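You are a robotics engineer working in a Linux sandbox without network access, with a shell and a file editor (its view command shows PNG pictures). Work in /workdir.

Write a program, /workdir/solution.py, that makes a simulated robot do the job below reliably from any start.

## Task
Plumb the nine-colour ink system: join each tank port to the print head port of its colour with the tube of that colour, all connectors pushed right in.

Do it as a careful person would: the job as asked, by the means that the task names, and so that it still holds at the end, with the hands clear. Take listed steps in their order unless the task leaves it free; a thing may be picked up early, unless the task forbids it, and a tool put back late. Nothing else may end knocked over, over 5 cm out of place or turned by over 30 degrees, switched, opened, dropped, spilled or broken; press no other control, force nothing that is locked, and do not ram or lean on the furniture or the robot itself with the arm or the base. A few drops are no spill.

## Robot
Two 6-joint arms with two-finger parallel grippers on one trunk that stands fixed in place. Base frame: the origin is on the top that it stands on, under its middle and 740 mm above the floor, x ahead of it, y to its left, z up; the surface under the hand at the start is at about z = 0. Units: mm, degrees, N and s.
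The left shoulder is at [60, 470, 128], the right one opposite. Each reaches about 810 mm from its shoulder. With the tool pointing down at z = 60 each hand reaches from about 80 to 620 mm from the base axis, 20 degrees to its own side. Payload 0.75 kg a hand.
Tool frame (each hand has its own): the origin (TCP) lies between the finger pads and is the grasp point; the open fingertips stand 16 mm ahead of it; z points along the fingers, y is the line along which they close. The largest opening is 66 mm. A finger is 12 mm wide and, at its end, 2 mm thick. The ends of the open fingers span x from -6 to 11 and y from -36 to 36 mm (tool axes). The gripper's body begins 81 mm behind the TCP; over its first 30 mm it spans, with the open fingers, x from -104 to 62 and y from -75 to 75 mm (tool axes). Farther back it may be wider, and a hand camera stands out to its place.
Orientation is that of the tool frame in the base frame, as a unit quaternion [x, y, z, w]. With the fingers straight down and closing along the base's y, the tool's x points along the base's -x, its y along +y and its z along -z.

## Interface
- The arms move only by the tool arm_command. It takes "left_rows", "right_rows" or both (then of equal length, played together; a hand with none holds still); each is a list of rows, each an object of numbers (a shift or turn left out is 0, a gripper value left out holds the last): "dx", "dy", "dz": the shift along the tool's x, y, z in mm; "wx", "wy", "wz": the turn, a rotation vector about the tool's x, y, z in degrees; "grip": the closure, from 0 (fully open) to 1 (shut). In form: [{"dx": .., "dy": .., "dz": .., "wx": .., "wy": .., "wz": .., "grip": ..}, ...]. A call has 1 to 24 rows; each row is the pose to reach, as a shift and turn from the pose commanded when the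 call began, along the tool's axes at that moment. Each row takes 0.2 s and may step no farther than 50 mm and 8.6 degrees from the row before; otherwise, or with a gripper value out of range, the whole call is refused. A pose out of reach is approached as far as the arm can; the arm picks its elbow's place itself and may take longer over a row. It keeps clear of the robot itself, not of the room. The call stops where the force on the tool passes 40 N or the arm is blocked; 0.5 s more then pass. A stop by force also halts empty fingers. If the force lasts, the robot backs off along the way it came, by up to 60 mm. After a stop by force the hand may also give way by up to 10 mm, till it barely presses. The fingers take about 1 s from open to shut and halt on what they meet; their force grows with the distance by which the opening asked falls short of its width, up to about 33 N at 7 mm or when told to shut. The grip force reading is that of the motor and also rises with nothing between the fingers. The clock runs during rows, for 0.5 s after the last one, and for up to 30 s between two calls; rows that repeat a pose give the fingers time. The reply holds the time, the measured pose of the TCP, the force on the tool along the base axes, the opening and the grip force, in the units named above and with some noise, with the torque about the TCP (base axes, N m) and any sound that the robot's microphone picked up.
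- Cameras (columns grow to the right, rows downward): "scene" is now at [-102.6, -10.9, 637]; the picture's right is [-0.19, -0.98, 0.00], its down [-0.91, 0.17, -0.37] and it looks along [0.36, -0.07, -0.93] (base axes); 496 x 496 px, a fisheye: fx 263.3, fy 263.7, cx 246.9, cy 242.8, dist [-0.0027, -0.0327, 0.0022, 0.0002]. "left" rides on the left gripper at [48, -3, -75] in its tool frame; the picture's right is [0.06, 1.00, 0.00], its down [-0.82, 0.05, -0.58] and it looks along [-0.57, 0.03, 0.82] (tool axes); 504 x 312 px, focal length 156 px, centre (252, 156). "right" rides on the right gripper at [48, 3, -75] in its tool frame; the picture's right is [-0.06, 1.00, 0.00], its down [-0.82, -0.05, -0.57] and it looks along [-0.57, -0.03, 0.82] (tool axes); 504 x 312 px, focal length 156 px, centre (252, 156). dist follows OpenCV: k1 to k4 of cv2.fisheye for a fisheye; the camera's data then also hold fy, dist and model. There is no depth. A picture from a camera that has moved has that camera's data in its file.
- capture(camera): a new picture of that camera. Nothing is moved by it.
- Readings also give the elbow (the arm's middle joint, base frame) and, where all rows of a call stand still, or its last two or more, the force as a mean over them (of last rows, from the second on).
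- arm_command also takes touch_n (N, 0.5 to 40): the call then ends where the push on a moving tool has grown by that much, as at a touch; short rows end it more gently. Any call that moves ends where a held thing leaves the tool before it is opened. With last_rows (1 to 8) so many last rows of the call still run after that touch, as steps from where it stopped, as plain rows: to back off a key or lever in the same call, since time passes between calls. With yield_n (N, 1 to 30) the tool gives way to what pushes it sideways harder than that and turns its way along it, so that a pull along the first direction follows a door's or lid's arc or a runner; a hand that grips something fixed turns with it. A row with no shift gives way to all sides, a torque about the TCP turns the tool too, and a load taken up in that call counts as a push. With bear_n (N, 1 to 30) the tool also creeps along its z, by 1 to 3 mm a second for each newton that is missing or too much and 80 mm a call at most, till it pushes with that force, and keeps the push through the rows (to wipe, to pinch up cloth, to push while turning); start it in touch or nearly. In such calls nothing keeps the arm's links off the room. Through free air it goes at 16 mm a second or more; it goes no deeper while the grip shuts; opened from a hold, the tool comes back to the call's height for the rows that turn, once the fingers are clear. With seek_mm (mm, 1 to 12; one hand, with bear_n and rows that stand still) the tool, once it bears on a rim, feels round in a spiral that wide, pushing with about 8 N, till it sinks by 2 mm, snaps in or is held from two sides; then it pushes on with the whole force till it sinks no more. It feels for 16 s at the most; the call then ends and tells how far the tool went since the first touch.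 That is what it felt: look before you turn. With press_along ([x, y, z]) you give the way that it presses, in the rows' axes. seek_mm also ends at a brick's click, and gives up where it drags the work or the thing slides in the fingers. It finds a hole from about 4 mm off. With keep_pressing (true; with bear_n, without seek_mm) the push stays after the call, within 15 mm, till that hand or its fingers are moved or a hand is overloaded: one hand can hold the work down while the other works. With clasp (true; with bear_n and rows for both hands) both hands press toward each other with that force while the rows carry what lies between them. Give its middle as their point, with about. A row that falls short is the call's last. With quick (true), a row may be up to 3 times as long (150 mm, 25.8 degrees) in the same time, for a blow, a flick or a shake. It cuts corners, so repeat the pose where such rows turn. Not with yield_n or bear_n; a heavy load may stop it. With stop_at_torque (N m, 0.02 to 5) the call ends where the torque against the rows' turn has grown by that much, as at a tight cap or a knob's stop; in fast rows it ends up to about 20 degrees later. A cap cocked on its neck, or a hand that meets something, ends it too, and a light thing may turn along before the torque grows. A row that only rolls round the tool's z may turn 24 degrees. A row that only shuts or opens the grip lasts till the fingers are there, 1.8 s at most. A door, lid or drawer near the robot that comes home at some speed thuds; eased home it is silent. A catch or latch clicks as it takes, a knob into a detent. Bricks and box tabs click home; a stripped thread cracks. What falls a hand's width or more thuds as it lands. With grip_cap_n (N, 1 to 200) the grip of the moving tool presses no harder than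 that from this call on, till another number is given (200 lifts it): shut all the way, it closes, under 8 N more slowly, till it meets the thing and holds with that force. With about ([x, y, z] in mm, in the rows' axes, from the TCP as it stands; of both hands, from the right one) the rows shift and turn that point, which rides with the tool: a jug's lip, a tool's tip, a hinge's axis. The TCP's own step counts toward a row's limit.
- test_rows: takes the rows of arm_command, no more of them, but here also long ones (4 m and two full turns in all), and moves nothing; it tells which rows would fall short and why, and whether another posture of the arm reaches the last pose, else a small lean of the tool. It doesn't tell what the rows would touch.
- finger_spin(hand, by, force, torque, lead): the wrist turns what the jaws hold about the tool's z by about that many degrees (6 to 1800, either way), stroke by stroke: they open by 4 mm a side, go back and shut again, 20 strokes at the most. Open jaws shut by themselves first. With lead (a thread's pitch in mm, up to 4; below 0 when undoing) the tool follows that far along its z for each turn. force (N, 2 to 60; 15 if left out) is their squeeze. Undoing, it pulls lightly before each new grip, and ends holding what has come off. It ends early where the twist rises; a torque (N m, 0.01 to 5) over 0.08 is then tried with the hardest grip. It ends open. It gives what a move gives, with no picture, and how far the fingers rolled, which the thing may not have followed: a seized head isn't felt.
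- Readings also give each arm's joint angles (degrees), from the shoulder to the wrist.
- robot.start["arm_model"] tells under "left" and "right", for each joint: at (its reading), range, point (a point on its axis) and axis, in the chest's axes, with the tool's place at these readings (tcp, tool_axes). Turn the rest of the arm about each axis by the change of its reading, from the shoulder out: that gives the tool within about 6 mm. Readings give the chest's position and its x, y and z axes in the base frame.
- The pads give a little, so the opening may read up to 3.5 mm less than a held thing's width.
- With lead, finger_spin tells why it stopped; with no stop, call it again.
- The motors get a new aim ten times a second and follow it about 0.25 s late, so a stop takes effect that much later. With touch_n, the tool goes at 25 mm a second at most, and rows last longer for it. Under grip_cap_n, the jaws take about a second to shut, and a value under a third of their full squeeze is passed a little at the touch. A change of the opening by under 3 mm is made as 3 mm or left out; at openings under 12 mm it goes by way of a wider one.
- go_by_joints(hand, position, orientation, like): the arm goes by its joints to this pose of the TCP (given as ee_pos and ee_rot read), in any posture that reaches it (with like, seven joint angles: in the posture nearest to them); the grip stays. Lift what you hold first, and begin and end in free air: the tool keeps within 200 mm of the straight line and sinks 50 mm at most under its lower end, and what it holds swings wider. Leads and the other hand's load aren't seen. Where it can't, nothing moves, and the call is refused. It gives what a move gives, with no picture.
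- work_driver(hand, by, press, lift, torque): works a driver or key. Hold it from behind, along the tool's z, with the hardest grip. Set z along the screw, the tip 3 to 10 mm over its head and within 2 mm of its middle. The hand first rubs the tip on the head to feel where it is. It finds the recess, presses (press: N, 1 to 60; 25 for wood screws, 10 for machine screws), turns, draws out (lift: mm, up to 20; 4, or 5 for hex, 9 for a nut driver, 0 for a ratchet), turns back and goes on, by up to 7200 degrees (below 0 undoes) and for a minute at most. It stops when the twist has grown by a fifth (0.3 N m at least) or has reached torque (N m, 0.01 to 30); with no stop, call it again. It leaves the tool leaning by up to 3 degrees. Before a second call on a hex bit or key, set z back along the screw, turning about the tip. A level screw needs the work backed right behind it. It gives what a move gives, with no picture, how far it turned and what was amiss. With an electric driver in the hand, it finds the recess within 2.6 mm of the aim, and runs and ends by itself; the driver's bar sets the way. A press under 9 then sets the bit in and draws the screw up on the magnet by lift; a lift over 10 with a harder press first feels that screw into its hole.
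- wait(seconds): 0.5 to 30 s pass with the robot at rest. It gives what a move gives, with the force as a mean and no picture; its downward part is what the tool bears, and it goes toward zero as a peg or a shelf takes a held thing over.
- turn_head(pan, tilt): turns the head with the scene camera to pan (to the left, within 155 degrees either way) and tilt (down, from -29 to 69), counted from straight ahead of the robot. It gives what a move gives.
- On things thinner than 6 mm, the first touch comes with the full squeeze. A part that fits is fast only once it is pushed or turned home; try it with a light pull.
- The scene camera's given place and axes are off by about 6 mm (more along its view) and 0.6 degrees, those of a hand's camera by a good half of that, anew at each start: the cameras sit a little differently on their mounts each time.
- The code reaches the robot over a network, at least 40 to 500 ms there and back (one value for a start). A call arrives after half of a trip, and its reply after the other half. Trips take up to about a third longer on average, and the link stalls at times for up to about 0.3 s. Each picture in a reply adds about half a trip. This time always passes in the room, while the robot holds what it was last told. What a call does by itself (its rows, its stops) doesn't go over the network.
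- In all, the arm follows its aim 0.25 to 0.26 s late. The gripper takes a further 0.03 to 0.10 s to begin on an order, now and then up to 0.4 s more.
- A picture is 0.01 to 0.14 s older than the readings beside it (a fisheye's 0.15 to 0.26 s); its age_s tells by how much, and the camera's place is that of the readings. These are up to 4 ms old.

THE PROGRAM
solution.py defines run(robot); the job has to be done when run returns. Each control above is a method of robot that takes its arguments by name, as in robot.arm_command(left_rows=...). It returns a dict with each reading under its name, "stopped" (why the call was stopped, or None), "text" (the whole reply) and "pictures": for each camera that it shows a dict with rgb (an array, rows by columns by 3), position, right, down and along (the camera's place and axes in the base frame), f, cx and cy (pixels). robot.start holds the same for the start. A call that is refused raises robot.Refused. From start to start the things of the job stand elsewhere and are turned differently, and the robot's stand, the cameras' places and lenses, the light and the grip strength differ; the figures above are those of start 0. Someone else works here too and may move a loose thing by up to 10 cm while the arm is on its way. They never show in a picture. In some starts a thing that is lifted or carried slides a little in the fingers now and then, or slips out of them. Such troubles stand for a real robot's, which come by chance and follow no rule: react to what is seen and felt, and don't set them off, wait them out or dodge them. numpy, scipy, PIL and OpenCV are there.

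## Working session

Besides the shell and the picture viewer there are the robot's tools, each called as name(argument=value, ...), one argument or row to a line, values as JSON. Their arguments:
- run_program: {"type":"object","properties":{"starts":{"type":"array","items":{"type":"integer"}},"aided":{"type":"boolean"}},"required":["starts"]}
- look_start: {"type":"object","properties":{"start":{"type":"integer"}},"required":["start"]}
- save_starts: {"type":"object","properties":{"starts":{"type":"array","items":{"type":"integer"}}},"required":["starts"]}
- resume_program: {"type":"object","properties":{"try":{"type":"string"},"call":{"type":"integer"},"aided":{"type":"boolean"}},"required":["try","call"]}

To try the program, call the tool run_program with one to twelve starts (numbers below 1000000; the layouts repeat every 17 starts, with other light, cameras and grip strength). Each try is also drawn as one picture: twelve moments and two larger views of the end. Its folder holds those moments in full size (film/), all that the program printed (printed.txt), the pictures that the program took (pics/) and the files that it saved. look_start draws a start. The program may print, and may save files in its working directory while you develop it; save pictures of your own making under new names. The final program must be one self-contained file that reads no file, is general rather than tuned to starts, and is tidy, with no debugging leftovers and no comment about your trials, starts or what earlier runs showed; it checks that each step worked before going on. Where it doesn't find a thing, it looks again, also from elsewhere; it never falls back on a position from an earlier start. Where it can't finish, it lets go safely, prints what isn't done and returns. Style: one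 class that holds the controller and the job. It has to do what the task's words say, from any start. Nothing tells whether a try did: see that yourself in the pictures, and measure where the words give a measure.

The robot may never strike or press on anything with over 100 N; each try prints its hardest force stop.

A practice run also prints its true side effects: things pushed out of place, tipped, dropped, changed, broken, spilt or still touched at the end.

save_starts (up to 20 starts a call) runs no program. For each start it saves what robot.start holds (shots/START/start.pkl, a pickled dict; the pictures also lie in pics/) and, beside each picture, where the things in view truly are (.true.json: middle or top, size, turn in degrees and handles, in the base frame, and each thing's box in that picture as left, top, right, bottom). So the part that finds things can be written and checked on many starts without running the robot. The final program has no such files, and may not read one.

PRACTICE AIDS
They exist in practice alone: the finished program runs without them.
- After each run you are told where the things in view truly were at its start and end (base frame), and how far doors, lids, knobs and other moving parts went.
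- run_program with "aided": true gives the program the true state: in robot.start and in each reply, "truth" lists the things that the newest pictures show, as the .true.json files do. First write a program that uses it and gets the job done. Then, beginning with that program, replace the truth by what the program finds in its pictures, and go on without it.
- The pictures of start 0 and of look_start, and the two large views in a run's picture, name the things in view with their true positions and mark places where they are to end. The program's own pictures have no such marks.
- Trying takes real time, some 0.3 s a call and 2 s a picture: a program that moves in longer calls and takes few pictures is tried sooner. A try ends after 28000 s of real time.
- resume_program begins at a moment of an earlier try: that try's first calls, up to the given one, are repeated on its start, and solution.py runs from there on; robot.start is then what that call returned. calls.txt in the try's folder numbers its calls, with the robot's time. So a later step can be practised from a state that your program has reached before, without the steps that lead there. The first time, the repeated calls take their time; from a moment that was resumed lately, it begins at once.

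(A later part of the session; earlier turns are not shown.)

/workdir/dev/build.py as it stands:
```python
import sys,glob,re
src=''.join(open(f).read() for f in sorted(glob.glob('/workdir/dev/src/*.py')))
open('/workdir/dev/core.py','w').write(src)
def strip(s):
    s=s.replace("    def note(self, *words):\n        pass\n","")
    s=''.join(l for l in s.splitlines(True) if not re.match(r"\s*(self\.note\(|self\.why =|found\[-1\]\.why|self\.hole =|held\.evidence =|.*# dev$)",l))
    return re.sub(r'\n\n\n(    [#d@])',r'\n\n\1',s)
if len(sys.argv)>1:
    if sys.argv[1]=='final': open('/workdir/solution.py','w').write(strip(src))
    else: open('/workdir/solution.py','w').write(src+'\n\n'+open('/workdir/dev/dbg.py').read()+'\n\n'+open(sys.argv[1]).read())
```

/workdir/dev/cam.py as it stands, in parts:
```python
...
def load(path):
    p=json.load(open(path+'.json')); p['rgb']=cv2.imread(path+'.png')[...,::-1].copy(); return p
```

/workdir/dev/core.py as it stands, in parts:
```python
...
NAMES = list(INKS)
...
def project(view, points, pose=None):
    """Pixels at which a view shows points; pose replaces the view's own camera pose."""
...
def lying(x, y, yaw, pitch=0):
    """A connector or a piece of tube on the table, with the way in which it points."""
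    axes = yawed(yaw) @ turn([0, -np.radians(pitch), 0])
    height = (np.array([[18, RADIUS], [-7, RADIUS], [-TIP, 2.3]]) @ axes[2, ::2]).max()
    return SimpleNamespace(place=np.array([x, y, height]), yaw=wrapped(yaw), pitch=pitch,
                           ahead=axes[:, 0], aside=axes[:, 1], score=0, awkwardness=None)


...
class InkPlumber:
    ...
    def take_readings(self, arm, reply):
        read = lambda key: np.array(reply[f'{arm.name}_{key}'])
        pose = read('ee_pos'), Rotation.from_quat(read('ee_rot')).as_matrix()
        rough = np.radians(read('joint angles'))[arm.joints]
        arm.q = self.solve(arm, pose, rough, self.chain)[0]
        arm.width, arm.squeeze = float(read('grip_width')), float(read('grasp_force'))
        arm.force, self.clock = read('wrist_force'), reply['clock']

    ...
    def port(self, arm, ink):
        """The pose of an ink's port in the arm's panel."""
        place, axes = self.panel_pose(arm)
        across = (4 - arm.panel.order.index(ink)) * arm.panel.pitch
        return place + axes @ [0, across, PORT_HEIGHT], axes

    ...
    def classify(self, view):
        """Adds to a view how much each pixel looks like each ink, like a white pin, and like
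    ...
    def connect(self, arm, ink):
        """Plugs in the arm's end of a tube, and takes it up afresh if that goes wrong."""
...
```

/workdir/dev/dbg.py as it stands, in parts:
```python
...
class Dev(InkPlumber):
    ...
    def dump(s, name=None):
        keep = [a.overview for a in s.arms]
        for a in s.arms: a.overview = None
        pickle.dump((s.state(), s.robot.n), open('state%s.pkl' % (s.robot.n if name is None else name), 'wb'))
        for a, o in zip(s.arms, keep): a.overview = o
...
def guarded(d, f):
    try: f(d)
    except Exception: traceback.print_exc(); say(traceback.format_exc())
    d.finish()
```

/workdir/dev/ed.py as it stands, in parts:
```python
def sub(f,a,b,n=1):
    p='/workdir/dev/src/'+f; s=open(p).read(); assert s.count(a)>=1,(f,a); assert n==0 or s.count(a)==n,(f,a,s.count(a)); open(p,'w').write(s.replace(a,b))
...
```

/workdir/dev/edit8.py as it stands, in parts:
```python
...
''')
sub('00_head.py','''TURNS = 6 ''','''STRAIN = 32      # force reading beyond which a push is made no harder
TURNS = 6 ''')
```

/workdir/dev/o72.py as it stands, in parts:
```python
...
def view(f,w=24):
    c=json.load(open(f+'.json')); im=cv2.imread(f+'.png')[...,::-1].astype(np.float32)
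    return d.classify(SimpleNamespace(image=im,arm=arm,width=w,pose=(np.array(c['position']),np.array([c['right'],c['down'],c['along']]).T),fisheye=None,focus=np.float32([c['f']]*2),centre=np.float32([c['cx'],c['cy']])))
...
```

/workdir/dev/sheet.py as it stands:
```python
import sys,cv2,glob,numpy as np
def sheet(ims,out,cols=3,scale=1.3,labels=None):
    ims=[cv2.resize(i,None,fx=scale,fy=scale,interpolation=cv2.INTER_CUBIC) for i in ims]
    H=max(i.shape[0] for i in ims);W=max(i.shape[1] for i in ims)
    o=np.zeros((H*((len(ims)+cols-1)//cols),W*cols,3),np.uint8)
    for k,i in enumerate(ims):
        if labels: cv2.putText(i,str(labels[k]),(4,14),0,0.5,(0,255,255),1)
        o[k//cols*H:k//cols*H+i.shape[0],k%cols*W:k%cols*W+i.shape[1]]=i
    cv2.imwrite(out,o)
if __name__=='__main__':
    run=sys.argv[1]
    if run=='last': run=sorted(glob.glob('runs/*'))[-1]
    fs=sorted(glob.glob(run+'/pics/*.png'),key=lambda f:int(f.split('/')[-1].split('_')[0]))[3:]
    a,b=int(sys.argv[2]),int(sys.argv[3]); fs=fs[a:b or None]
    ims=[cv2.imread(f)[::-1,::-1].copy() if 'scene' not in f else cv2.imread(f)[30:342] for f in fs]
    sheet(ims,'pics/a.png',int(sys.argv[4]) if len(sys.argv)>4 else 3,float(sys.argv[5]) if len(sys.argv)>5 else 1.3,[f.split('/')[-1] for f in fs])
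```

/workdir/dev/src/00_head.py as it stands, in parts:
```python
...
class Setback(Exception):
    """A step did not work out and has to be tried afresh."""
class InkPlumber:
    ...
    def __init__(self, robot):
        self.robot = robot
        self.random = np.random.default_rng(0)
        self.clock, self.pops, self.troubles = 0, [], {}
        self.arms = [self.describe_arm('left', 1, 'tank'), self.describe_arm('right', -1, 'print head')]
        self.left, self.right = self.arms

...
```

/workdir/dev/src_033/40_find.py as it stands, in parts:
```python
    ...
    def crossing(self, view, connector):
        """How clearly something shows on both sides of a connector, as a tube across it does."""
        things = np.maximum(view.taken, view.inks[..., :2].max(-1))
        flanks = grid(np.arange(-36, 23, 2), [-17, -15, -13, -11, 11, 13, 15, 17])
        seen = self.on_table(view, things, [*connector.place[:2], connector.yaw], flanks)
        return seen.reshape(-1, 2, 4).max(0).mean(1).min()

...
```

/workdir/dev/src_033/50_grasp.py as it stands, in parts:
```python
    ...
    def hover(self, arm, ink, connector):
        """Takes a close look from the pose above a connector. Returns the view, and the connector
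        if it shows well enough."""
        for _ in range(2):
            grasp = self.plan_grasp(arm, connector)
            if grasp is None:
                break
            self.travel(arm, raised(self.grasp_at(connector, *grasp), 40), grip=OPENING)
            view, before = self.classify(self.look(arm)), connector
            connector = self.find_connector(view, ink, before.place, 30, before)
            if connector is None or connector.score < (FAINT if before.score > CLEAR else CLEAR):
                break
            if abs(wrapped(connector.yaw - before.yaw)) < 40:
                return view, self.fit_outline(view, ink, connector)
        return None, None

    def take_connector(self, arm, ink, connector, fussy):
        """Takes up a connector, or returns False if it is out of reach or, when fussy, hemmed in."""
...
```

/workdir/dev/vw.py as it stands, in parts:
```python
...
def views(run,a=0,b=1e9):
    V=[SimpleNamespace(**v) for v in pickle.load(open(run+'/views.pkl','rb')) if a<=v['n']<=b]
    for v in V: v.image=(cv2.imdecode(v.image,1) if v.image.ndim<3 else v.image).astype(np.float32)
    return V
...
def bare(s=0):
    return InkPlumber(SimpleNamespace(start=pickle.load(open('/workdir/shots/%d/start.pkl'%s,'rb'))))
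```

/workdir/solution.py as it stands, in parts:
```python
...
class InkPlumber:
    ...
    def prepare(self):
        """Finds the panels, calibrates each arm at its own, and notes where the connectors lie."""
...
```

```bash
cd /workdir/dev; grep -n "def look_down" -A12 src/40_find.py; grep -n "def locate" -A26 src/40_find.py; grep -n "def may_lie_at" -A22 src/40_find.py; grep -n "def plan_shift" -A60 src/50_grasp.py
```

```text
198:    def look_down(self, arm, spot, height=200, tilt=0):
199-        """Takes a picture from above a spot, or as near to it as the arm gets."""
200-        home = np.array([280, 100 + 300 * arm.side, height])
201-        for share in np.linspace(0, 1, 11):
202-            pose = (1 - share) * np.r_[spot[:2], height] + share * home, posture(0, tilt)
203-            if self.reaches(arm, pose):
204-                break
205-        self.travel(arm, pose, grip=OPENING)
206-        return self.classify(self.look(arm))
207-
208-    def survey(self, arm):
209-        """Notes where the connectors on the arm's side lie, or are most likely to."""
210-        arm.known = {ink: lying(300, 100 + 290 * arm.side, 90 * arm.side) for ink in range(9)}
230:    def locate(self, arm, ink):
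231-        """Looks for a connector where it was seen last, and then all over the arm's side."""
232-        spots = [(x, 100 + across * arm.side) for across in (320, 170, 450, 40) for x in (430, 300, 170)]
233-        last, best = arm.known[ink].place, None
234-        for spot in [last] + spots:
235-            view = self.look_down(arm, spot)
236-            seen = self.find_connector(view, ink, spot, 200)
237-            if seen and seen.score < CLEAR:
238-                seen.score -= .15 * ramp(np.linalg.norm(seen.place - last), 60, 250)
239-            if seen and seen.score > (best.score if best else FAINT):
240-                best = seen
241-                best.covered = self.crossing(view, best) + self.overhead(ink, best) / 2 > .6
242-            if best and best.score > CLEAR:
243-                break
244-        if best is None:
245-            raise Setback('its connector is not to be seen')
246-        if best.score > arm.known[ink].score or best.score > CLEAR:
247-            arm.known[ink] = best
248-        return best
68:    def may_lie_at(self, view, ink, spots):
69-        """Whether the loose end that a view's arm has to plug in may lie at spots on the table."""
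70-        arm, x, y = view.arm, spots[..., 0], spots[..., 1]
71-        other = self.other(arm)
72-        free = (x > 40) & (x < 560) & (y > -360) & (y < 660)
73-        free &= (y - 120) * arm.side > (-200 if ink in other.plugged else -20)
74-        free &= np.hypot(x - arm.points[0][0], y - arm.points[0][1]) > 80
75-        for server in self.arms:
76-            origin, frame = self.panel_pose(server)
77-            local = (spots - origin) @ frame
78-            free &= (local[..., 0] < -5) | (np.abs(local[..., 1]) > 4.5 * server.panel.pitch + 25)
79-        if ink in other.plugged:
80-            place, axes = self.port(other, ink)
81-            sight = place - 13 * axes[:, 0] - view.pose[0]
82-            behind = view.pose[0] + sight * (RADIUS - view.pose[0][2]) / sight[2]
83-            free &= np.linalg.norm(spots - behind, axis=-1) > 32
84-            free &= np.linalg.norm(spots - place, axis=-1) < TUBE + 30
85-        return free
86-
87-    def doubt(self, view, ink, pose, shade_known):
88-        """What speaks against a connector of an ink at a pose: another colour or shade, too thin or
89-        too wide a body, no white pin, no tube behind it, or a place where it cannot be."""
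90-        at = lambda image, points, height=RADIUS: self.on_table(view, image, pose, points, height)[0]
159:    def plan_shift(self, arm, ink, connector):
160-        """Where and how to take a connector's tube, and where to lay that piece and the connector."""
161-        spots = list(islice(self.free_spots(arm, ink), 20))
162-        view = self.look_down(arm, connector.place - 50 * connector.ahead)
163-        path, shows = self.trace_tube(view, ink, connector)
164-        lengths = 26 + 8 * np.arange(len(path))
165-        flanks = grid(np.arange(-14, 5, 3), [-12, -9, -6, 6, 9, 12])
166-        cost = lengths / 100 + 8 * self.on_table(view, view.taken, path, flanks, 3).mean((1, 2)) - shows
167-        sure = (lengths > 40) & (shows > .35) & (shows.cumsum() > (lengths - 70) / 20)
168-        for i in cost.argsort():
169-            piece = lying(*path[i])
170-            for grasp in ([0, 0], [180, 0], [0, -15 * arm.side]):
171-                if not (sure[i] and self.can_grasp(arm, piece, grasp)):
172-                    continue
173-                roll = lambda thing: self.solve(arm, self.grasp_at(thing, *grasp), arm.neutral)[0][5]
174-                for spot in spots:
175-                    goal = lying(*(spot.place - lengths[i] * spot.ahead)[:2], spot.yaw)
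176-                    if (self.slack(arm, ink, goal) > lengths[i] + 45 and abs(roll(goal) - roll(piece)) < 2.6
177-                            and self.can_grasp(arm, goal, grasp)):
178-                        self.note('shift', lengths[i], path[i], grasp, '%.1f' % cost[i], spot.place[:2])
179-                        return piece, grasp, goal, spot
180-        return None
181-
182-    def lay_down(self, arm, goal, grasp):
183-        """Lowers what the hand holds backwards onto the table, so that it comes to lie straight."""
184-        place, axes = raised(self.grasp_at(goal, *grasp), np.median(arm.table[-3:] or [1.5]))
185-        self.travel(arm, (place + 40 * goal.ahead + 60 * UP, axes), (place + 3 * UP, axes))
186-
187-    def shift_by_tube(self, arm, ink, connector):
188-        """Carries a connector by its tube to a bare spot where the hand can get at it."""
189-        plan = self.plan_shift(arm, ink, connector)
190-        if plan is None:
191-            return
192-        piece, grasp, goal, spot = plan
193-        self.travel(arm, raised(self.grasp_at(piece, *grasp), 40), grip=OPENING)
194-        view = self.classify(self.look(arm))
195-        colour = cv2.GaussianBlur(view.inks[..., ink], (0, 0), 2)
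196-        poses = grid(np.arange(-14, 14.1, .5), np.arange(-15, 16, 3))
197-        poses = np.c_[piece.place[:2] + np.outer(poses[:, 0], piece.aside[:2]), piece.yaw + poses[:, 1]]
198-        shows = self.on_table(view, colour, poses, grid(np.arange(-20, 12, 3), [0]), 3).mean((1, 2))
199-        self.note('tube', poses[shows.argmax()], '%.2f' % shows.max())
200-        if shows.max() < .3:
201-            raise Setback('its tube is not where it was')
202-        self.close_on(arm, lying(*poses[shows.argmax()]), grasp)
203-        if not 1.5 < arm.width < 7:
204-            raise Setback('the fingers missed its tube')
205-        self.lay_down(arm, goal, grasp)
206-        arm.known[ink] = spot
207-        self.let_go(arm)
208-
209-    def fetch(self, arm, ink):
210-        """Takes up the arm's end of a tube, after laying it better if need be."""
211-        passed_over, fussy = None, True
212-        for _ in range(7):
213-            connector = self.locate(arm, ink)
214-            if passed_over and np.linalg.norm(connector.place - passed_over.place) < 15:
215-                self.shift_by_tube(arm, ink, connector)
216-                passed_over, fussy = None, False
217-            elif self.take_connector(arm, ink, connector, fussy):
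218-                return
219-            else:
```

```bash
cd /workdir; ls runs/033_start72 | head -30; cat runs/033_start72/printed.txt; wc -l runs/033_start72/calls.txt; cat dev/dbg.py; ls runs | tail -5; cat dev/full.py
```

```text
calls.txt
film
film.png
pics
printed.txt
solution.py
Not done: the black tube is not in its tank port; its connector is not to be seen
1331 runs/033_start72/calls.txt
import pickle, time, traceback, copy
np.set_printoptions(precision=1, suppress=True, linewidth=220)
def say(*a): print(*a, file=open('notes.txt', 'a'))
class Spy:
    def __init__(s, robot):
        s.r = robot; s.start = robot.start; s.Refused = robot.Refused; s.n = 0; s.last = robot.start; s.truth = robot.start.get('truth')
    def __getattr__(s, name):
        def f(**kw):
            t = time.time(); r = getattr(s.r, name)(**kw); s.n += 1
            if 'clock' in r: s.last = r
            if r.get('truth'): s.truth = r['truth']
            o = {k: (len(v) if 'rows' in k else v) for k, v in kw.items()}
            extra = ' | '.join(l for l in r['text'].split('\n') if not l.startswith(('clock', 'left_', 'right_', 'stops so far', 'chest', 'head pan', 'truth', 'left joints', 'right joints'))) if name != 'capture' else ''
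            say('#%d' % s.n, name, o, 't', r.get('clock'), 'real %.1f' % (time.time()-t), extra[:400])
            if extra and name == 'arm_command' and extra != 'heard: snap': say('>', s.n, 'TEXT', extra[:300])
            return r
        return f
class Dev(InkPlumber):
    def __init__(s, robot, path=None):
        s.kept = []; s.stage = ''; s.ink = None
        if path: s.robot = Spy(robot); s.restore('/workdir/runs/'+path)
        else: super().__init__(Spy(robot))
    def command(s, arm, aims, grip=None, **kw):
        q0 = arm.q; r = super().command(arm, aims, grip, **kw)
        rec = dict(n=s.robot.n, arm=arm.name, q0=q0, q=arm.q, aim=s.solve(arm, aims[-1], arm.q, s.chain)[0], rows=len(aims), t=r['clock'], stopped=r['stopped'], w=arm.width, stage=s.stage,
                   W=np.r_[r[arm.name+'_wrist_force'], r[arm.name+'_torque']], known=arm.anchored)
        pickle.dump(rec, open('rec.pkl', 'ab')); return r
    def note(s, *a): say('>', s.robot.n, *a)
    def move(s, arm, *poses, **kw):
        r = super().move(arm, *poses, **kw)
        p, R = s.tool(arm)
        say('   ', arm.name, 'at', p, 'err', p-poses[-1][0], np.degrees(turn_of(R@poses[-1][1].T)), 'F', arm.force, 'w', arm.width, 'way', arm.way.astype(int), 'trim', arm.trim)
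        return r
    def look(s, arm=None):
        v = super().look(arm)
        import sys
        a = arm and copy.deepcopy(SimpleNamespace(**{k: x for k, x in vars(arm).items() if k not in ('sightings', 'overview')}))
        s.kept.append(dict(vars(v), arm=a, image=cv2.imencode('.png', v.image.astype(np.uint8))[1], n=s.robot.n, tool=arm and s.tool(arm), truth=s.robot.truth, by=sys._getframe(1).f_code.co_name, ink=s.ink, stage=s.stage))
        return v
    def sight_panel(s, view, label, *a, **k):
        ok = super().sight_panel(view, label, *a, **k)
        if ok: f = view.arm.sightings[label]; say('    sight', f.support, f.change, view.arm.errors)
        else: s.note('sight failed')
        return ok
    def find_connector(s, view, ink, around, radius, *a, **k):
        c = super().find_connector(view, ink, around, radius, *a, **k)
        s.kept[-1].setdefault('found', []).append((ink, copy.deepcopy(c), around, radius))
        if s.stage: s.note('found', radius, c and '%.2f %d %d %d' % (c.score, *c.place[:2], c.yaw))
        return c
    def plan_grasp(s, *a, **k):
        o = super().plan_grasp(*a, **k)
        if s.stage and (o is None or any(o)): s.note('grasp', o)
        return o
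    def measure_held(s, view, *a, **k):
        r = super().measure_held(view, *a, **k); h = view.arm.held
        s.kept[-1]['held'] = copy.deepcopy(h); s.kept[-1]['pose'] = view.pose
        s.note('held', h.change, np.round(100*np.array(h.evidence)).astype(int)); return r
    def measure_port(s, view, ink):
        r = super().measure_port(view, ink); s.kept[-1]['port'] = (r, s.port(view.arm, ink)[1]); s.note('hole', s.hole[0], '%.2f' % s.hole[1]); return r
    def trace_tube(s, view, *a):
        r = super().trace_tube(view, *a); s.kept[-1]['path'] = r; return r
    def connect(s, arm, ink, *a, **k):
        s.dump(); s.ink = ink; s.stage = 'c'; s.note('=====', arm.name, NAMES[ink], 't', s.robot.last['clock'])
        r = super().connect(arm, ink, *a, **k); s.save(); s.stage = ''; return r
    def state(s): return {k: v for k, v in vars(s).items() if k not in ('robot', 'kept', 'overview')}
    def dump(s, name=None):
        keep = [a.overview for a in s.arms]
        for a in s.arms: a.overview = None
        pickle.dump((s.state(), s.robot.n), open('state%s.pkl' % (s.robot.n if name is None else name), 'wb'))
        for a, o in zip(s.arms, keep): a.overview = o
    def restore(s, path):
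        st, n = pickle.load(open(path, 'rb')); vars(s).update(st); s.robot.n = n
        for a in s.arms:
            a.anchored = False
            for k in a.known.values(): vars(k).setdefault('pitch', 0)
        vars(s).setdefault('pops', []); vars(s).setdefault('troubles', {})
    def save(s): pickle.dump(s.kept, open('views.pkl', 'wb'))
    def finish(s): s.save(); s.dump('')
def guarded(d, f):
    try: f(d)
    except Exception: traceback.print_exc(); say(traceback.format_exc())
    d.finish()
033_start75
033_start76
033_start77
033_start78
033_start80
def run(robot): guarded(Dev(robot), Dev.do_job)
```

```bash
cd /workdir; sed -n 540,680p runs/033_start72/calls.txt | cut -c1-150
```

```text
540 775.9 s arm_command
541 776.0 s capture
542 778.9 s arm_command
543 781.5 s arm_command
544 783.0 s arm_command
545 784.2 s arm_command
546 785.3 s arm_command
547 786.4 s arm_command
548 787.6 s arm_command
549 790.1 s arm_command
550 792.0 s arm_command
551 792.1 s capture
552 794.6 s arm_command
553 794.7 s capture
554 796.6 s arm_command
555 796.8 s capture
556 799.3 s arm_command
557 799.4 s capture
558 801.9 s arm_command
559 802.0 s capture
560 805.3 s arm_command
561 805.5 s capture
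562 808.0 s arm_command
563 808.1 s capture
564 810.6 s arm_command
565 810.7 s capture
566 814.6 s arm_command
567 814.8 s capture
568 817.2 s arm_command
569 817.4 s capture
570 819.9 s arm_command
571 820.0 s capture
572 824.2 s arm_command
573 824.4 s capture
574 826.9 s arm_command
575 827.1 s capture
576 829.6 s arm_command
577 829.7 s capture
578 831.0 s arm_command
579 832.2 s arm_command
580 833.1 s go_by_joints
581 836.5 s arm_command
582 836.7 s capture
583 839.1 s arm_command
584 839.2 s capture
585 841.1 s arm_command
586 841.3 s capture
587 843.8 s arm_command
588 843.9 s capture
589 846.4 s arm_command
590 846.5 s capture
591 849.8 s arm_command
592 849.9 s capture
593 852.5 s arm_command
594 852.6 s capture
595 855.3 s arm_command
596 855.4 s capture
597 859.3 s arm_command
598 859.5 s capture
599 862.0 s arm_command
600 862.1 s capture
601 864.6 s arm_command
602 864.8 s capture
603 869.1 s arm_command
604 869.2 s capture
605 871.7 s arm_command
606 871.9 s capture
607 874.4 s arm_command
608 874.6 s capture
609 875.9 s arm_command
610 877.1 s arm_command
611 878.0 s go_by_joints
612 881.4 s arm_command
613 881.6 s capture
614 884.0 s arm_command
615 884.1 s capture
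616 886.0 s arm_command
617 886.1 s capture
618 888.6 s arm_command
619 888.8 s capture
620 891.2 s arm_command
621 891.4 s capture
622 894.7 s arm_command
623 894.8 s capture
624 897.4 s arm_command
625 897.5 s capture
626 900.0 s arm_command
627 900.1 s capture
628 904.0 s arm_command
629 904.2 s capture
630 906.6 s arm_command
631 906.8 s capture
632 909.2 s arm_command
633 909.4 s capture
634 913.6 s arm_command
635 913.8 s capture
636 916.3 s arm_command
637 916.4 s capture
638 919.0 s arm_command
639 919.1 s capture
640 920.3 s arm_command
641 921.6 s arm_command
642 922.4 s go_by_joints
643 926.3 s arm_command
644 927.8 s arm_command
645 929.0 s arm_command
646 930.1 s arm_command
647 931.1 s arm_command
648 932.5 s arm_command
649 934.9 s arm_command
650 936.6 s arm_command
651 936.8 s capture
652 938.8 s arm_command
653 938.9 s capture
654 944.3 s arm_command
655 944.4 s capture
656 946.2 s arm_command
657 947.5 s arm_command
658 948.7 s arm_command
659 950.2 s arm_command
660 951.2 s arm_command
661 953.1 s arm_command
662 958.2 s arm_command
663 959.4 s arm_command
664 960.7 s arm_command
665 960.8 s capture
666 962.6 s arm_command
667 963.9 s arm_command
668 965.2 s arm_command
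669 966.7 s arm_command
670 968.1 s arm_command
671 969.6 s arm_command
672 970.4 s arm_command
673 971.5 s arm_command
674 972.7 s arm_command
675 975.2 s arm_command
676 977.3 s arm_command
677 977.4 s capture
678 979.6 s arm_command
679 979.7 s capture
680 984.0 s arm_command
```

View /workdir/runs/033_start72/film.png

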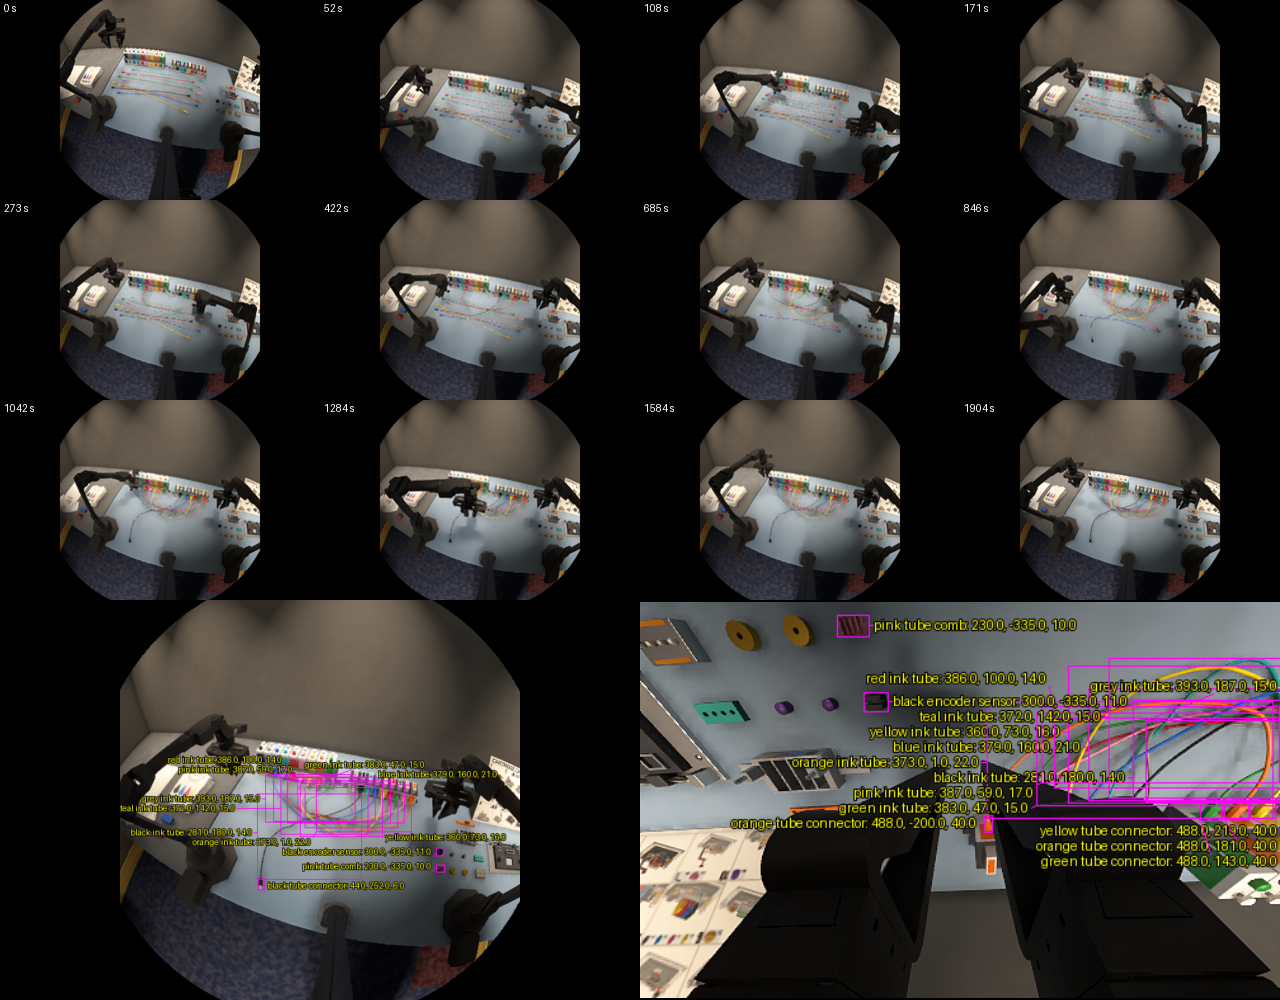

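```bash
cd /workdir/dev; cat > edit9.py <<'E'
from ed import *
sub('40_find.py','''        home = np.array([280, 100 + 300 * arm.side, height])
''','''        if spot[0] < 100:  # so near the robot, the hand has to look back at it
            spot, tilt = (170, spot[1]), -30
        home = np.array([280, 100 + 300 * arm.side, height])
''')
sub('40_find.py','''        spots = [(x, 100 + across * arm.side) for across in (320, 170, 450, 40) for x in (430, 300, 170)]
''','''        spots = [(x, 100 + across * arm.side) for xs in ((430, 300, 170), (40,))
                 for across in (320, 170, 450, 40) for x in xs]
''')
sub('40_find.py','''        free = (x > 40) & (x < 560) & (y > -360) & (y < 660)
''','''        free = (x > -40) & (x < 560) & (y > -360) & (y < 660) & (np.hypot(x, y) > 80)
''')
sub('50_grasp.py','''        cost = lengths / 100 + 8 * self.on_table(view, view.taken, path, flanks, 3).mean((1, 2)) - shows
''','''        cost = lengths / 100 + 8 * self.on_table(view, view.things, path, flanks, 3).mean((1, 2)) - shows
        for place in self.bundles:
            cost += 3 * (np.linalg.norm(path[:, :2] - place[:2], axis=1) < 25)
''')
sub('50_grasp.py','''        if not 1.5 < arm.width < 7:
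            raise Setback('the fingers missed its tube')
''','''        if arm.width > 4.3:
            self.bundles.append(piece.place)
            raise Setback('the fingers cannot get its tube apart from the others')
        if arm.width < 1.5:
            raise Setback('the fingers missed its tube')
''')
sub('40_find.py','''        things = np.maximum(view.taken, view.inks[..., :2].max(-1))
''','')
sub('40_find.py','self.on_table(view, things, [*connector','self.on_table(view, view.things, [*connector')
sub('40_find.py','''        return view

    @staticmethod
    def on_table''','''        view.things = np.maximum(view.taken, view.inks[..., :2].max(-1))  # with the faintest tubes, too
        return view

    @staticmethod
    def on_table''')
sub('00_head.py','''        self.clock, self.pops, self.troubles = 0, [], {}
''','''        self.clock, self.pops, self.troubles = 0, [], {}
        self.bundles = []  # places at which the fingers closed on more than one tube
''')
E
cat ed.py; python3 edit9.py; diff -r src src_033
grep -h "> [0-9]* \(tube\|closed\|grip\)" /workdir/runs/029_start*/notes.txt | head -20; grep -n "self.note" src/50_grasp.py
```

```text
def sub(f,a,b,n=1):
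    p='/workdir/dev/src/'+f; s=open(p).read(); assert s.count(a)>=1,(f,a); assert n==0 or s.count(a)==n,(f,a,s.count(a)); open(p,'w').write(s.replace(a,b))
def between(f,a,b,new):
    p='/workdir/dev/src/'+f; s=open(p).read(); i=s.index(a); j=s.index(b,i) if b else len(s); open(p,'w').write(s[:i]+new+s[j:])
diff -r src/00_head.py src_033/00_head.py
145d144
<         self.bundles = []  # places at which the fingers closed on more than one tube
diff -r src/40_find.py src_033/40_find.py
59d58
<         view.things = np.maximum(view.taken, view.inks[..., :2].max(-1))  # with the faintest tubes, too
73c72
<         free = (x > -40) & (x < 560) & (y > -360) & (y < 660) & (np.hypot(x, y) > 80)
---
>         free = (x > 40) & (x < 560) & (y > -360) & (y < 660)
201,202d199
<         if spot[0] < 100:  # so near the robot, the hand has to look back at it
<             spot, tilt = (170, spot[1]), -30
227a225
>         things = np.maximum(view.taken, view.inks[..., :2].max(-1))
229c227
<         seen = self.on_table(view, view.things, [*connector.place[:2], connector.yaw], flanks)
---
>         seen = self.on_table(view, things, [*connector.place[:2], connector.yaw], flanks)
234,235c232
<         spots = [(x, 100 + across * arm.side) for xs in ((430, 300, 170), (40,))
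<                  for across in (320, 170, 450, 40) for x in xs]
---
>         spots = [(x, 100 + across * arm.side) for across in (320, 170, 450, 40) for x in (430, 300, 170)]
diff -r src/50_grasp.py src_033/50_grasp.py
166,168c166
<         cost = lengths / 100 + 8 * self.on_table(view, view.things, path, flanks, 3).mean((1, 2)) - shows
<         for place in self.bundles:
<             cost += 3 * (np.linalg.norm(path[:, :2] - place[:2], axis=1) < 25)
---
>         cost = lengths / 100 + 8 * self.on_table(view, view.taken, path, flanks, 3).mean((1, 2)) - shows
205,208c203
<         if arm.width > 4.3:
<             self.bundles.append(piece.place)
<             raise Setback('the fingers cannot get its tube apart from the others')
<         if arm.width < 1.5:
---
>         if not 1.5 < arm.width < 7:
> 70 closed table 2.6 1.3 12.5 32.6
> 98 closed table 3.0 4.5 12.5 33.3
> 153 closed table -0.8 -0.5 11.9 33.2
> 194 closed table 2.3 2.2 12.2 33.6
> 223 closed table -0.1 0.2 11.9 32.9
> 250 closed table 1.9 1.8 11.9 32.9
> 278 closed table 2.0 2.0 11.9 32.9
> 304 closed table -0.3 0.9 11.9 33.0
> 332 closed table -0.4 0.6 11.9 32.9
> 366 closed table 0.1 0.5 12.5 32.8
> 394 tube [386.8 166.   84.3] 0.74
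> 399 closed table 1.7 2.0 2.0 33.3
> 411 closed table 4.7 4.7 12.2 33.2
> 431 closed table 1.7 1.7 12.2 33.0
> 458 closed table 0.0 0.5 11.9 33.2
> 488 closed table 1.8 1.8 11.9 32.2
> 516 closed table 2.1 2.2 11.9 32.9
> 546 closed table 1.6 1.7 11.9 32.9
> 572 closed table -0.1 0.3 11.9 32.9
> 598 closed table -0.4 -0.1 12.5 32.7
78:            self.note('down', step, '%.1f' % (table + excess))
89:        self.note('closed', 'table %.1f' % (table + excess), '%.1f' % (self.tool(arm)[0][2] - place[2]), arm.width, arm.squeeze)
123:            self.note('covered')
132:        self.note('steps', np.array(steps[:2]).ravel())
180:                        self.note('shift', lengths[i], path[i], grasp, '%.1f' % cost[i], spot.place[:2])
201:        self.note('tube', poses[shows.argmax()], '%.2f' % shows.max())
```

```bash
cd /workdir/dev; cat > t55.py <<'E'
def job(d):
    d.prepare(); d.dump('prep')
def run(robot): guarded(Dev(robot), job)
E
python3 build.py t55.py; python3 -c "import ast;ast.parse(open('/workdir/solution.py').read())"
```

```text
(no output)
```

run_program(
  starts=[72],
)

```text
start 72: the program ran to its end; ended at 85 s after 55 calls; force stops 0; side effects: none; picture: runs/034_start72/film.png
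truly, at the start (base frame, mm): yellow ink tube middle [236.0, 188.0, 3.0]; yellow tube connector middle [286.0, 476.0, 6.0], turned -9.0 degrees; yellow tube connector middle [172.0, -97.0, 6.0], turned -14.0 degrees; blue ink tube middle [236.0, 116.0, 3.0]; blue tube connector middle [207.0, 405.0, 6.0], turned 8.0 degrees; blue tube connector middle [231.0, -175.0, 6.0], turned 0.0 degrees; orange ink tube middle [268.0, 109.0, 4.0]; orange tube connector middle [268.0, 402.0, 10.0], turned 3.0 degrees; orange tube connector middle [270.0, -183.0, 7.0], turned 0.0 degrees; black ink tube middle [272.0, 180.0, 3.0]; black tube connector middle [240.0, 471.0, 6.0], turned 4.0 degrees; black tube connector middle [295.0, -111.0, 6.0], turned 1.0 degrees; pink ink tube middle [330.0, 108.0, 3.0]; pink tube connector middle [330.0, 401.0, 6.0], turned 0.0 degrees; pink tube connector middle [330.0, -185.0, 6.0], turned 0.0 degrees; green ink tube middle [355.0, 170.0, 3.0]
truly, at the end (base frame, mm): yellow ink tube middle [236.0, 188.0, 3.0]; yellow tube connector middle [286.0, 476.0, 6.0], turned -9.0 degrees; yellow tube connector middle [172.0, -97.0, 6.0], turned -14.0 degrees; blue ink tube middle [236.0, 116.0, 3.0]; blue tube connector middle [207.0, 405.0, 6.0], turned 8.0 degrees; blue tube connector middle [231.0, -175.0, 6.0], turned 0.0 degrees; orange ink tube middle [268.0, 109.0, 4.0]; orange tube connector middle [268.0, 402.0, 10.0], turned 3.0 degrees; orange tube connector middle [270.0, -183.0, 7.0], turned 0.0 degrees; black ink tube middle [272.0, 180.0, 3.0]; black tube connector middle [240.0, 471.0, 6.0], turned 4.0 degrees; black tube connector middle [295.0, -111.0, 6.0], turned 1.0 degrees; pink ink tube middle [330.0, 108.0, 3.0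]; pink tube connector middle [330.0, -185.0, 6.0], turned 0.0 degrees; green ink tube middle [355.0, 170.0, 3.0]; green tube connector middle [355.0, 463.0, 6.0], turned 0.0 degrees
```

```bash
cd /workdir; ls runs/033_start72/film runs/034_start72; python3 -c "
import cv2,glob
f=sorted(glob.glob('runs/033_start72/film/*'))
im=cv2.imread([x for x in f if x.endswith('png')][7]); print(im.shape)
cv2.imwrite('pics/a.png',cv2.resize(im[120:400,40:460],None,fx=3,fy=3,interpolation=cv2.INTER_CUBIC))"
```

```text
runs/033_start72/film:
00_0s.png
01_52s.png
02_108s.png
03_171s.png
04_273s.png
05_422s.png
06_685s.png
07_846s.png
08_1042s.png
09_1284s.png
10_1584s.png
11_1904s.png

runs/034_start72:
calls.txt
film
film.png
notes.txt
pics
printed.txt
rec.pkl
solution.py
state.pkl
stateprep.pkl
views.pkl
(400, 640, 3)
```

View /workdir/pics/a.png

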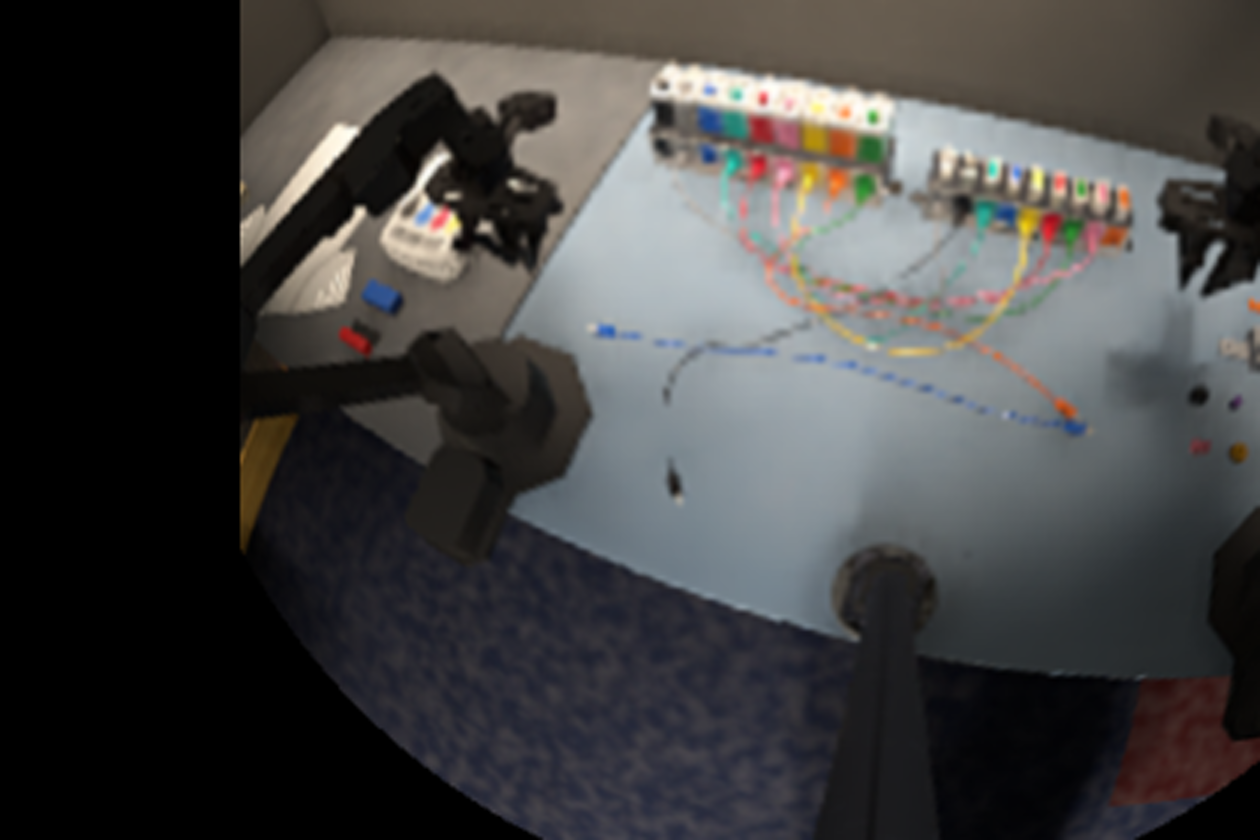

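```bash
cd /workdir/dev; cat > t56.py <<'E'
def job(d):
    for a in d.arms:
        d.take_readings(a, d.robot.start); a.plan = a.q; a.way = np.zeros(6); a.table = [2.0, 1.5, 2.0] if a.side > 0 else [0.]
    n = NAMES.index
    d.left.plugged = set(range(9)) - {n('black'), n('blue')}
    d.right.plugged = set(range(9)) - {n('orange'), n('blue')}
    p, ax = d.port(d.left, 0)
    d.left.known[0] = lying(*(p - 60 * ax[:, 0])[:2], 0)
    for _ in range(2):
        d.connect(d.left, 0)
        print(d.left.plugged, d.troubles, d.pops)
        if 0 in d.left.plugged: break
def run(robot): guarded(Dev(robot, '034_start72/stateprep.pkl'), job)
E
python3 build.py t56.py
```

```text
(no output)
```

resume_program(
  try="033_start72",
  call=549,
)

```text
start 72: the program ran to its end; ended at 981 s after 137 calls; force stops 0; side effects: none; picture: runs/035_start72/film.png
truly, at the start (base frame, mm): yellow ink tube middle [236.0, 188.0, 3.0]; yellow tube connector middle [286.0, 476.0, 6.0], turned -9.0 degrees; yellow tube connector middle [172.0, -97.0, 6.0], turned -14.0 degrees; blue ink tube middle [236.0, 116.0, 3.0]; blue tube connector middle [207.0, 405.0, 6.0], turned 8.0 degrees; blue tube connector middle [231.0, -175.0, 6.0], turned 0.0 degrees; orange ink tube middle [268.0, 109.0, 4.0]; orange tube connector middle [268.0, 402.0, 10.0], turned 3.0 degrees; orange tube connector middle [270.0, -183.0, 7.0], turned 0.0 degrees; black ink tube middle [272.0, 180.0, 3.0]; black tube connector middle [240.0, 471.0, 6.0], turned 4.0 degrees; black tube connector middle [295.0, -111.0, 6.0], turned 1.0 degrees; pink ink tube middle [330.0, 108.0, 3.0]; pink tube connector middle [330.0, 401.0, 6.0], turned 0.0 degrees; pink tube connector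 middle [330.0, -185.0, 6.0], turned 0.0 degrees; green ink tube middle [355.0, 170.0, 3.0]
truly, at the end (base frame, mm): yellow ink tube middle [354.0, 74.0, 17.0]; yellow tube connector middle [487.0, 219.0, 40.0], turned -88.0 degrees; blue ink tube middle [235.0, 117.0, 3.0]; blue tube connector middle [231.0, -175.0, 6.0], turned -1.0 degrees; orange ink tube middle [349.0, 99.0, 16.0]; orange tube connector middle [488.0, 181.0, 40.0], turned -107.0 degrees; orange tube connector middle [258.0, -152.0, 8.0], turned 174.0 degrees; black ink tube middle [406.0, 241.0, 24.0]; black tube connector middle [488.0, 447.0, 40.0], turned 90.0 degrees; pink ink tube middle [387.0, 59.0, 18.0]; pink tube connector middle [488.0, 257.0, 40.0], turned -89.0 degrees; green ink tube middle [384.0, 47.0, 15.0]; green tube connector middle [487.0, 143.0, 40.0], turned -88.0 degrees; grey ink tube middle [393.0, 187.0, 15.0]; red ink tube middle [386.0, 101.0, 15.0]; red tube connector middle [488.0, 295.0, 40.0], turned -88.0 degrees
{0, 1, 3, 4, 5, 6, 7, 8} {('left', 0): 'its connector sits badly in the fingers'} []
```

```bash
cd /workdir; grep '^>' runs/035_start72/notes.txt | cut -c1-160
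```

```text
> 55 ===== left black t 790.1
> 60 found 200 0.02 504 542 0
> 62 found 200 0.08 509 541 -1
> 64 found 200 0.18 383 546 7
> 66 found 200 0.16 248 546 6
> 68 found 200 -0.75 358 70 128
> 70 found 200 -0.06 343 95 101
> 72 found 200 -0.62 65 371 178
> 74 found 200 -0.19 387 543 -3
> 76 found 200 -0.12 211 545 179
> 78 found 200 -0.25 215 545 2
> 80 found 200 -0.07 343 94 131
> 82 found 200 0.01 241 235 -64
> 84 found 200 -0.14 61 247 -145
> 86 found 200 1.22 44 235 -144
> 90 found 30 1.41 49 239 -146
> 90 outline [-15.8   0.1  -6.   35.1]
> 91 grasp [0.0, 0.0, 20.0]
> 91 steps [ 0.  0.  1. -8.]
> 94 down 0 1.6
> 96 closed table 1.6 2.9 2.2 25.3
> 96 SETBACK its connector is not in the fingers
> 104 found 200 0.92 41 242 -150
> 108 found 30 1.40 44 242 -150
> 108 outline [-14.8   0.   -4.2  34.8]
> 109 grasp [0.0, 0.0, 20.0]
> 109 steps [ 0.  0.  1. -8.]
> 112 down 0 1.4
> 114 closed table 1.4 1.4 11.6 24.9
> 120 held [4.8 0.2 0.4 1.1 0.2] [ 72 126]
> 120 hole [ 0.4 -0.1] 0.18
> 122 feel -9.0 [-9.3  0.1 10.5] [-6.5  0.7  0. ]
> 123 feel -7.5 [-7.1  0.1 11.4] [-6.   0.   0.4]
> 124 feel -6.0 [-6.  -0.1 10.8] [-7.5  0.5 -0.6]
> 125 feel -4.5 [-4.3  0.1 10.2] [-7.3 -0.1 -1.3]
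> 126 feel -3.0 [-4.2  0.1  9.5] [-9.4  0.1  0.8]
> 127 feel -1.5 [-2.9 -0.3  9.5] [-8.1 -0.6  0.4]
> 128 feel 0.0 [-0.6 -0.4 10.7] [-6.7  0.5 -0.9]
> 129 feel 1.5 [ 0.8 -0.5 10.5] [-7.4  1.  -0.6]
> 130 feel 3.0 [ 2.2 -0.6 10.2] [-7.1  0.5  0.2]
> 131 feel 4.5 [ 3.5 -0.6 10.2] [-7.7  0.3 -0.5]
> 132 feel 6.0 [ 5.8 -0.7 10.3] [-6.6  0.  -0.2]
> 133 feel 7.5 [ 6.9 -1.1 10.1] [-8.1  0.4  0. ]
> 134 feel 9.0 [ 9.1 -1.1  9.7] [-7.2  0.3 -0.2]
> 135 felt 9.1
> 135 SETBACK its connector sits badly in the fingers
> 143 found 200 0.83 230 337 -26
> 145 found 200 0.03 509 542 -1
> 147 found 200 0.93 231 335 -29
> 147 covered
> 149 found 200 0.85 230 337 -29
> 151 found 200 0.01 508 542 0
> 153 found 200 0.93 231 335 -29
> 162 found 200 0.83 231 336 -29
> 164 found 200 0.14 505 545 6
> 166 found 200 0.93 231 336 -27
> 169 found 30 1.41 234 337 -30
> 169 outline [-2.2 -0.   1.9  1.6]
> 170 steps [0.7 0.  1.  8. ]
> 173 down 0 1.5
> 175 closed table 1.5 1.7 12.6 25.4
> 180 held [-0.1 -0.1  0.1 -0.8 -0.6] [155 159]
> 180 hole [-4.6 -4.8] 0.28
> 182 before [-5.3 -0.4 -0.9]
> 183 before [-1.6 -0.1  0.7]
> 184 tap [ 2.4  0.5 -0.8] [-9.3 -0.2  2.5]
> 185 push 6 [ 3.9  0.4 -0.7] [-11.1   0.    0.8] False
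> 186 push 11 [ 6.5  0.4 -0.7] [-14.2  -0.4  -0.9] False
> 187 push 15 [ 9.8  0.2 -0.8] [-15.   -0.9  -1.1] False
> 188 push 19 [12.2 -0.  -0.6] [-27.3  -1.5   3.4] True
> 189 plugged
```

```bash
cd /workdir/dev; cat vw.py | head -40; cat > o73.py <<'E'
from vw import *
V=pickle.load(open('/workdir/runs/035_start72/views.pkl','rb'))
d=bare(0)
out=[]
for k in V:
    if k['n'] in (90,108,169):
        v=SimpleNamespace(**k); v.image=cv2.imdecode(k['image'],1).astype(np.float32)
        d.classify(v)
        c=k['found'][0][1]
        x,y=np.int32(project(v,c.place))
        cut=lambda im: cv2.resize(cv2.getRectSubPix(np.float32(im),(91,91),(float(x),float(y))),None,fx=3,fy=3,interpolation=cv2.INTER_NEAREST)
        g=lambda im: np.dstack([cut(im)*255]*3)
        out.append(np.hstack([cut(v.image)[...,::-1],g(v.inks[...,0]),g(v.inks[...,1]),g(v.inks[...,-1])]))
cv2.imwrite('/workdir/pics/a.png',np.vstack(out))
E
python3 o73.py
```

```text
import sys,pickle,glob; sys.path.insert(0,'/workdir/dev')
from core import *
from sheet import sheet
np.set_printoptions(precision=1,suppress=True,linewidth=220)
def rundirs(g): return sorted(glob.glob('/workdir/runs/'+g))
def views(run,a=0,b=1e9):
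    V=[SimpleNamespace(**v) for v in pickle.load(open(run+'/views.pkl','rb')) if a<=v['n']<=b]
    for v in V: v.image=(cv2.imdecode(v.image,1) if v.image.ndim<3 else v.image).astype(np.float32)
    return V
def plumber(run):
    d=InkPlumber.__new__(InkPlumber)
    for f in sorted(glob.glob(run+'/state*.pkl'),key=lambda f:-int(f.split('state')[-1][:-4] or 1e6)):
        try: vars(d).update(pickle.load(open(f,'rb'))[0]); return d
        except EOFError: pass
def ortho(v,x0,x1,y0,y1,z=7,s=1):
    X,Y=np.meshgrid(np.arange(x1,x0,-1/s),np.arange(y1,y0,-1/s),indexing='ij')
    return sample(v.image,project(v,np.dstack([X,Y,X*0+z])))
def bgr(i): return np.clip(i,0,255).astype(np.uint8)[...,::-1].copy()
def up(v): return bgr(v.image[::-1,::-1] if v.arm else v.image[60:372])

def recs(run):
    f=open(run+'/rec.pkl','rb'); R=[]
    while True:
        try: R.append(SimpleNamespace(**pickle.load(f)))
        except EOFError: return R
def bare(s=0):
    return InkPlumber(SimpleNamespace(start=pickle.load(open('/workdir/shots/%d/start.pkl'%s,'rb'))))[ WARN:0@0.547] global loadsave.cpp:1063 imwrite_ Unsupported depth image for selected encoder is fallbacked to CV_8U.
```

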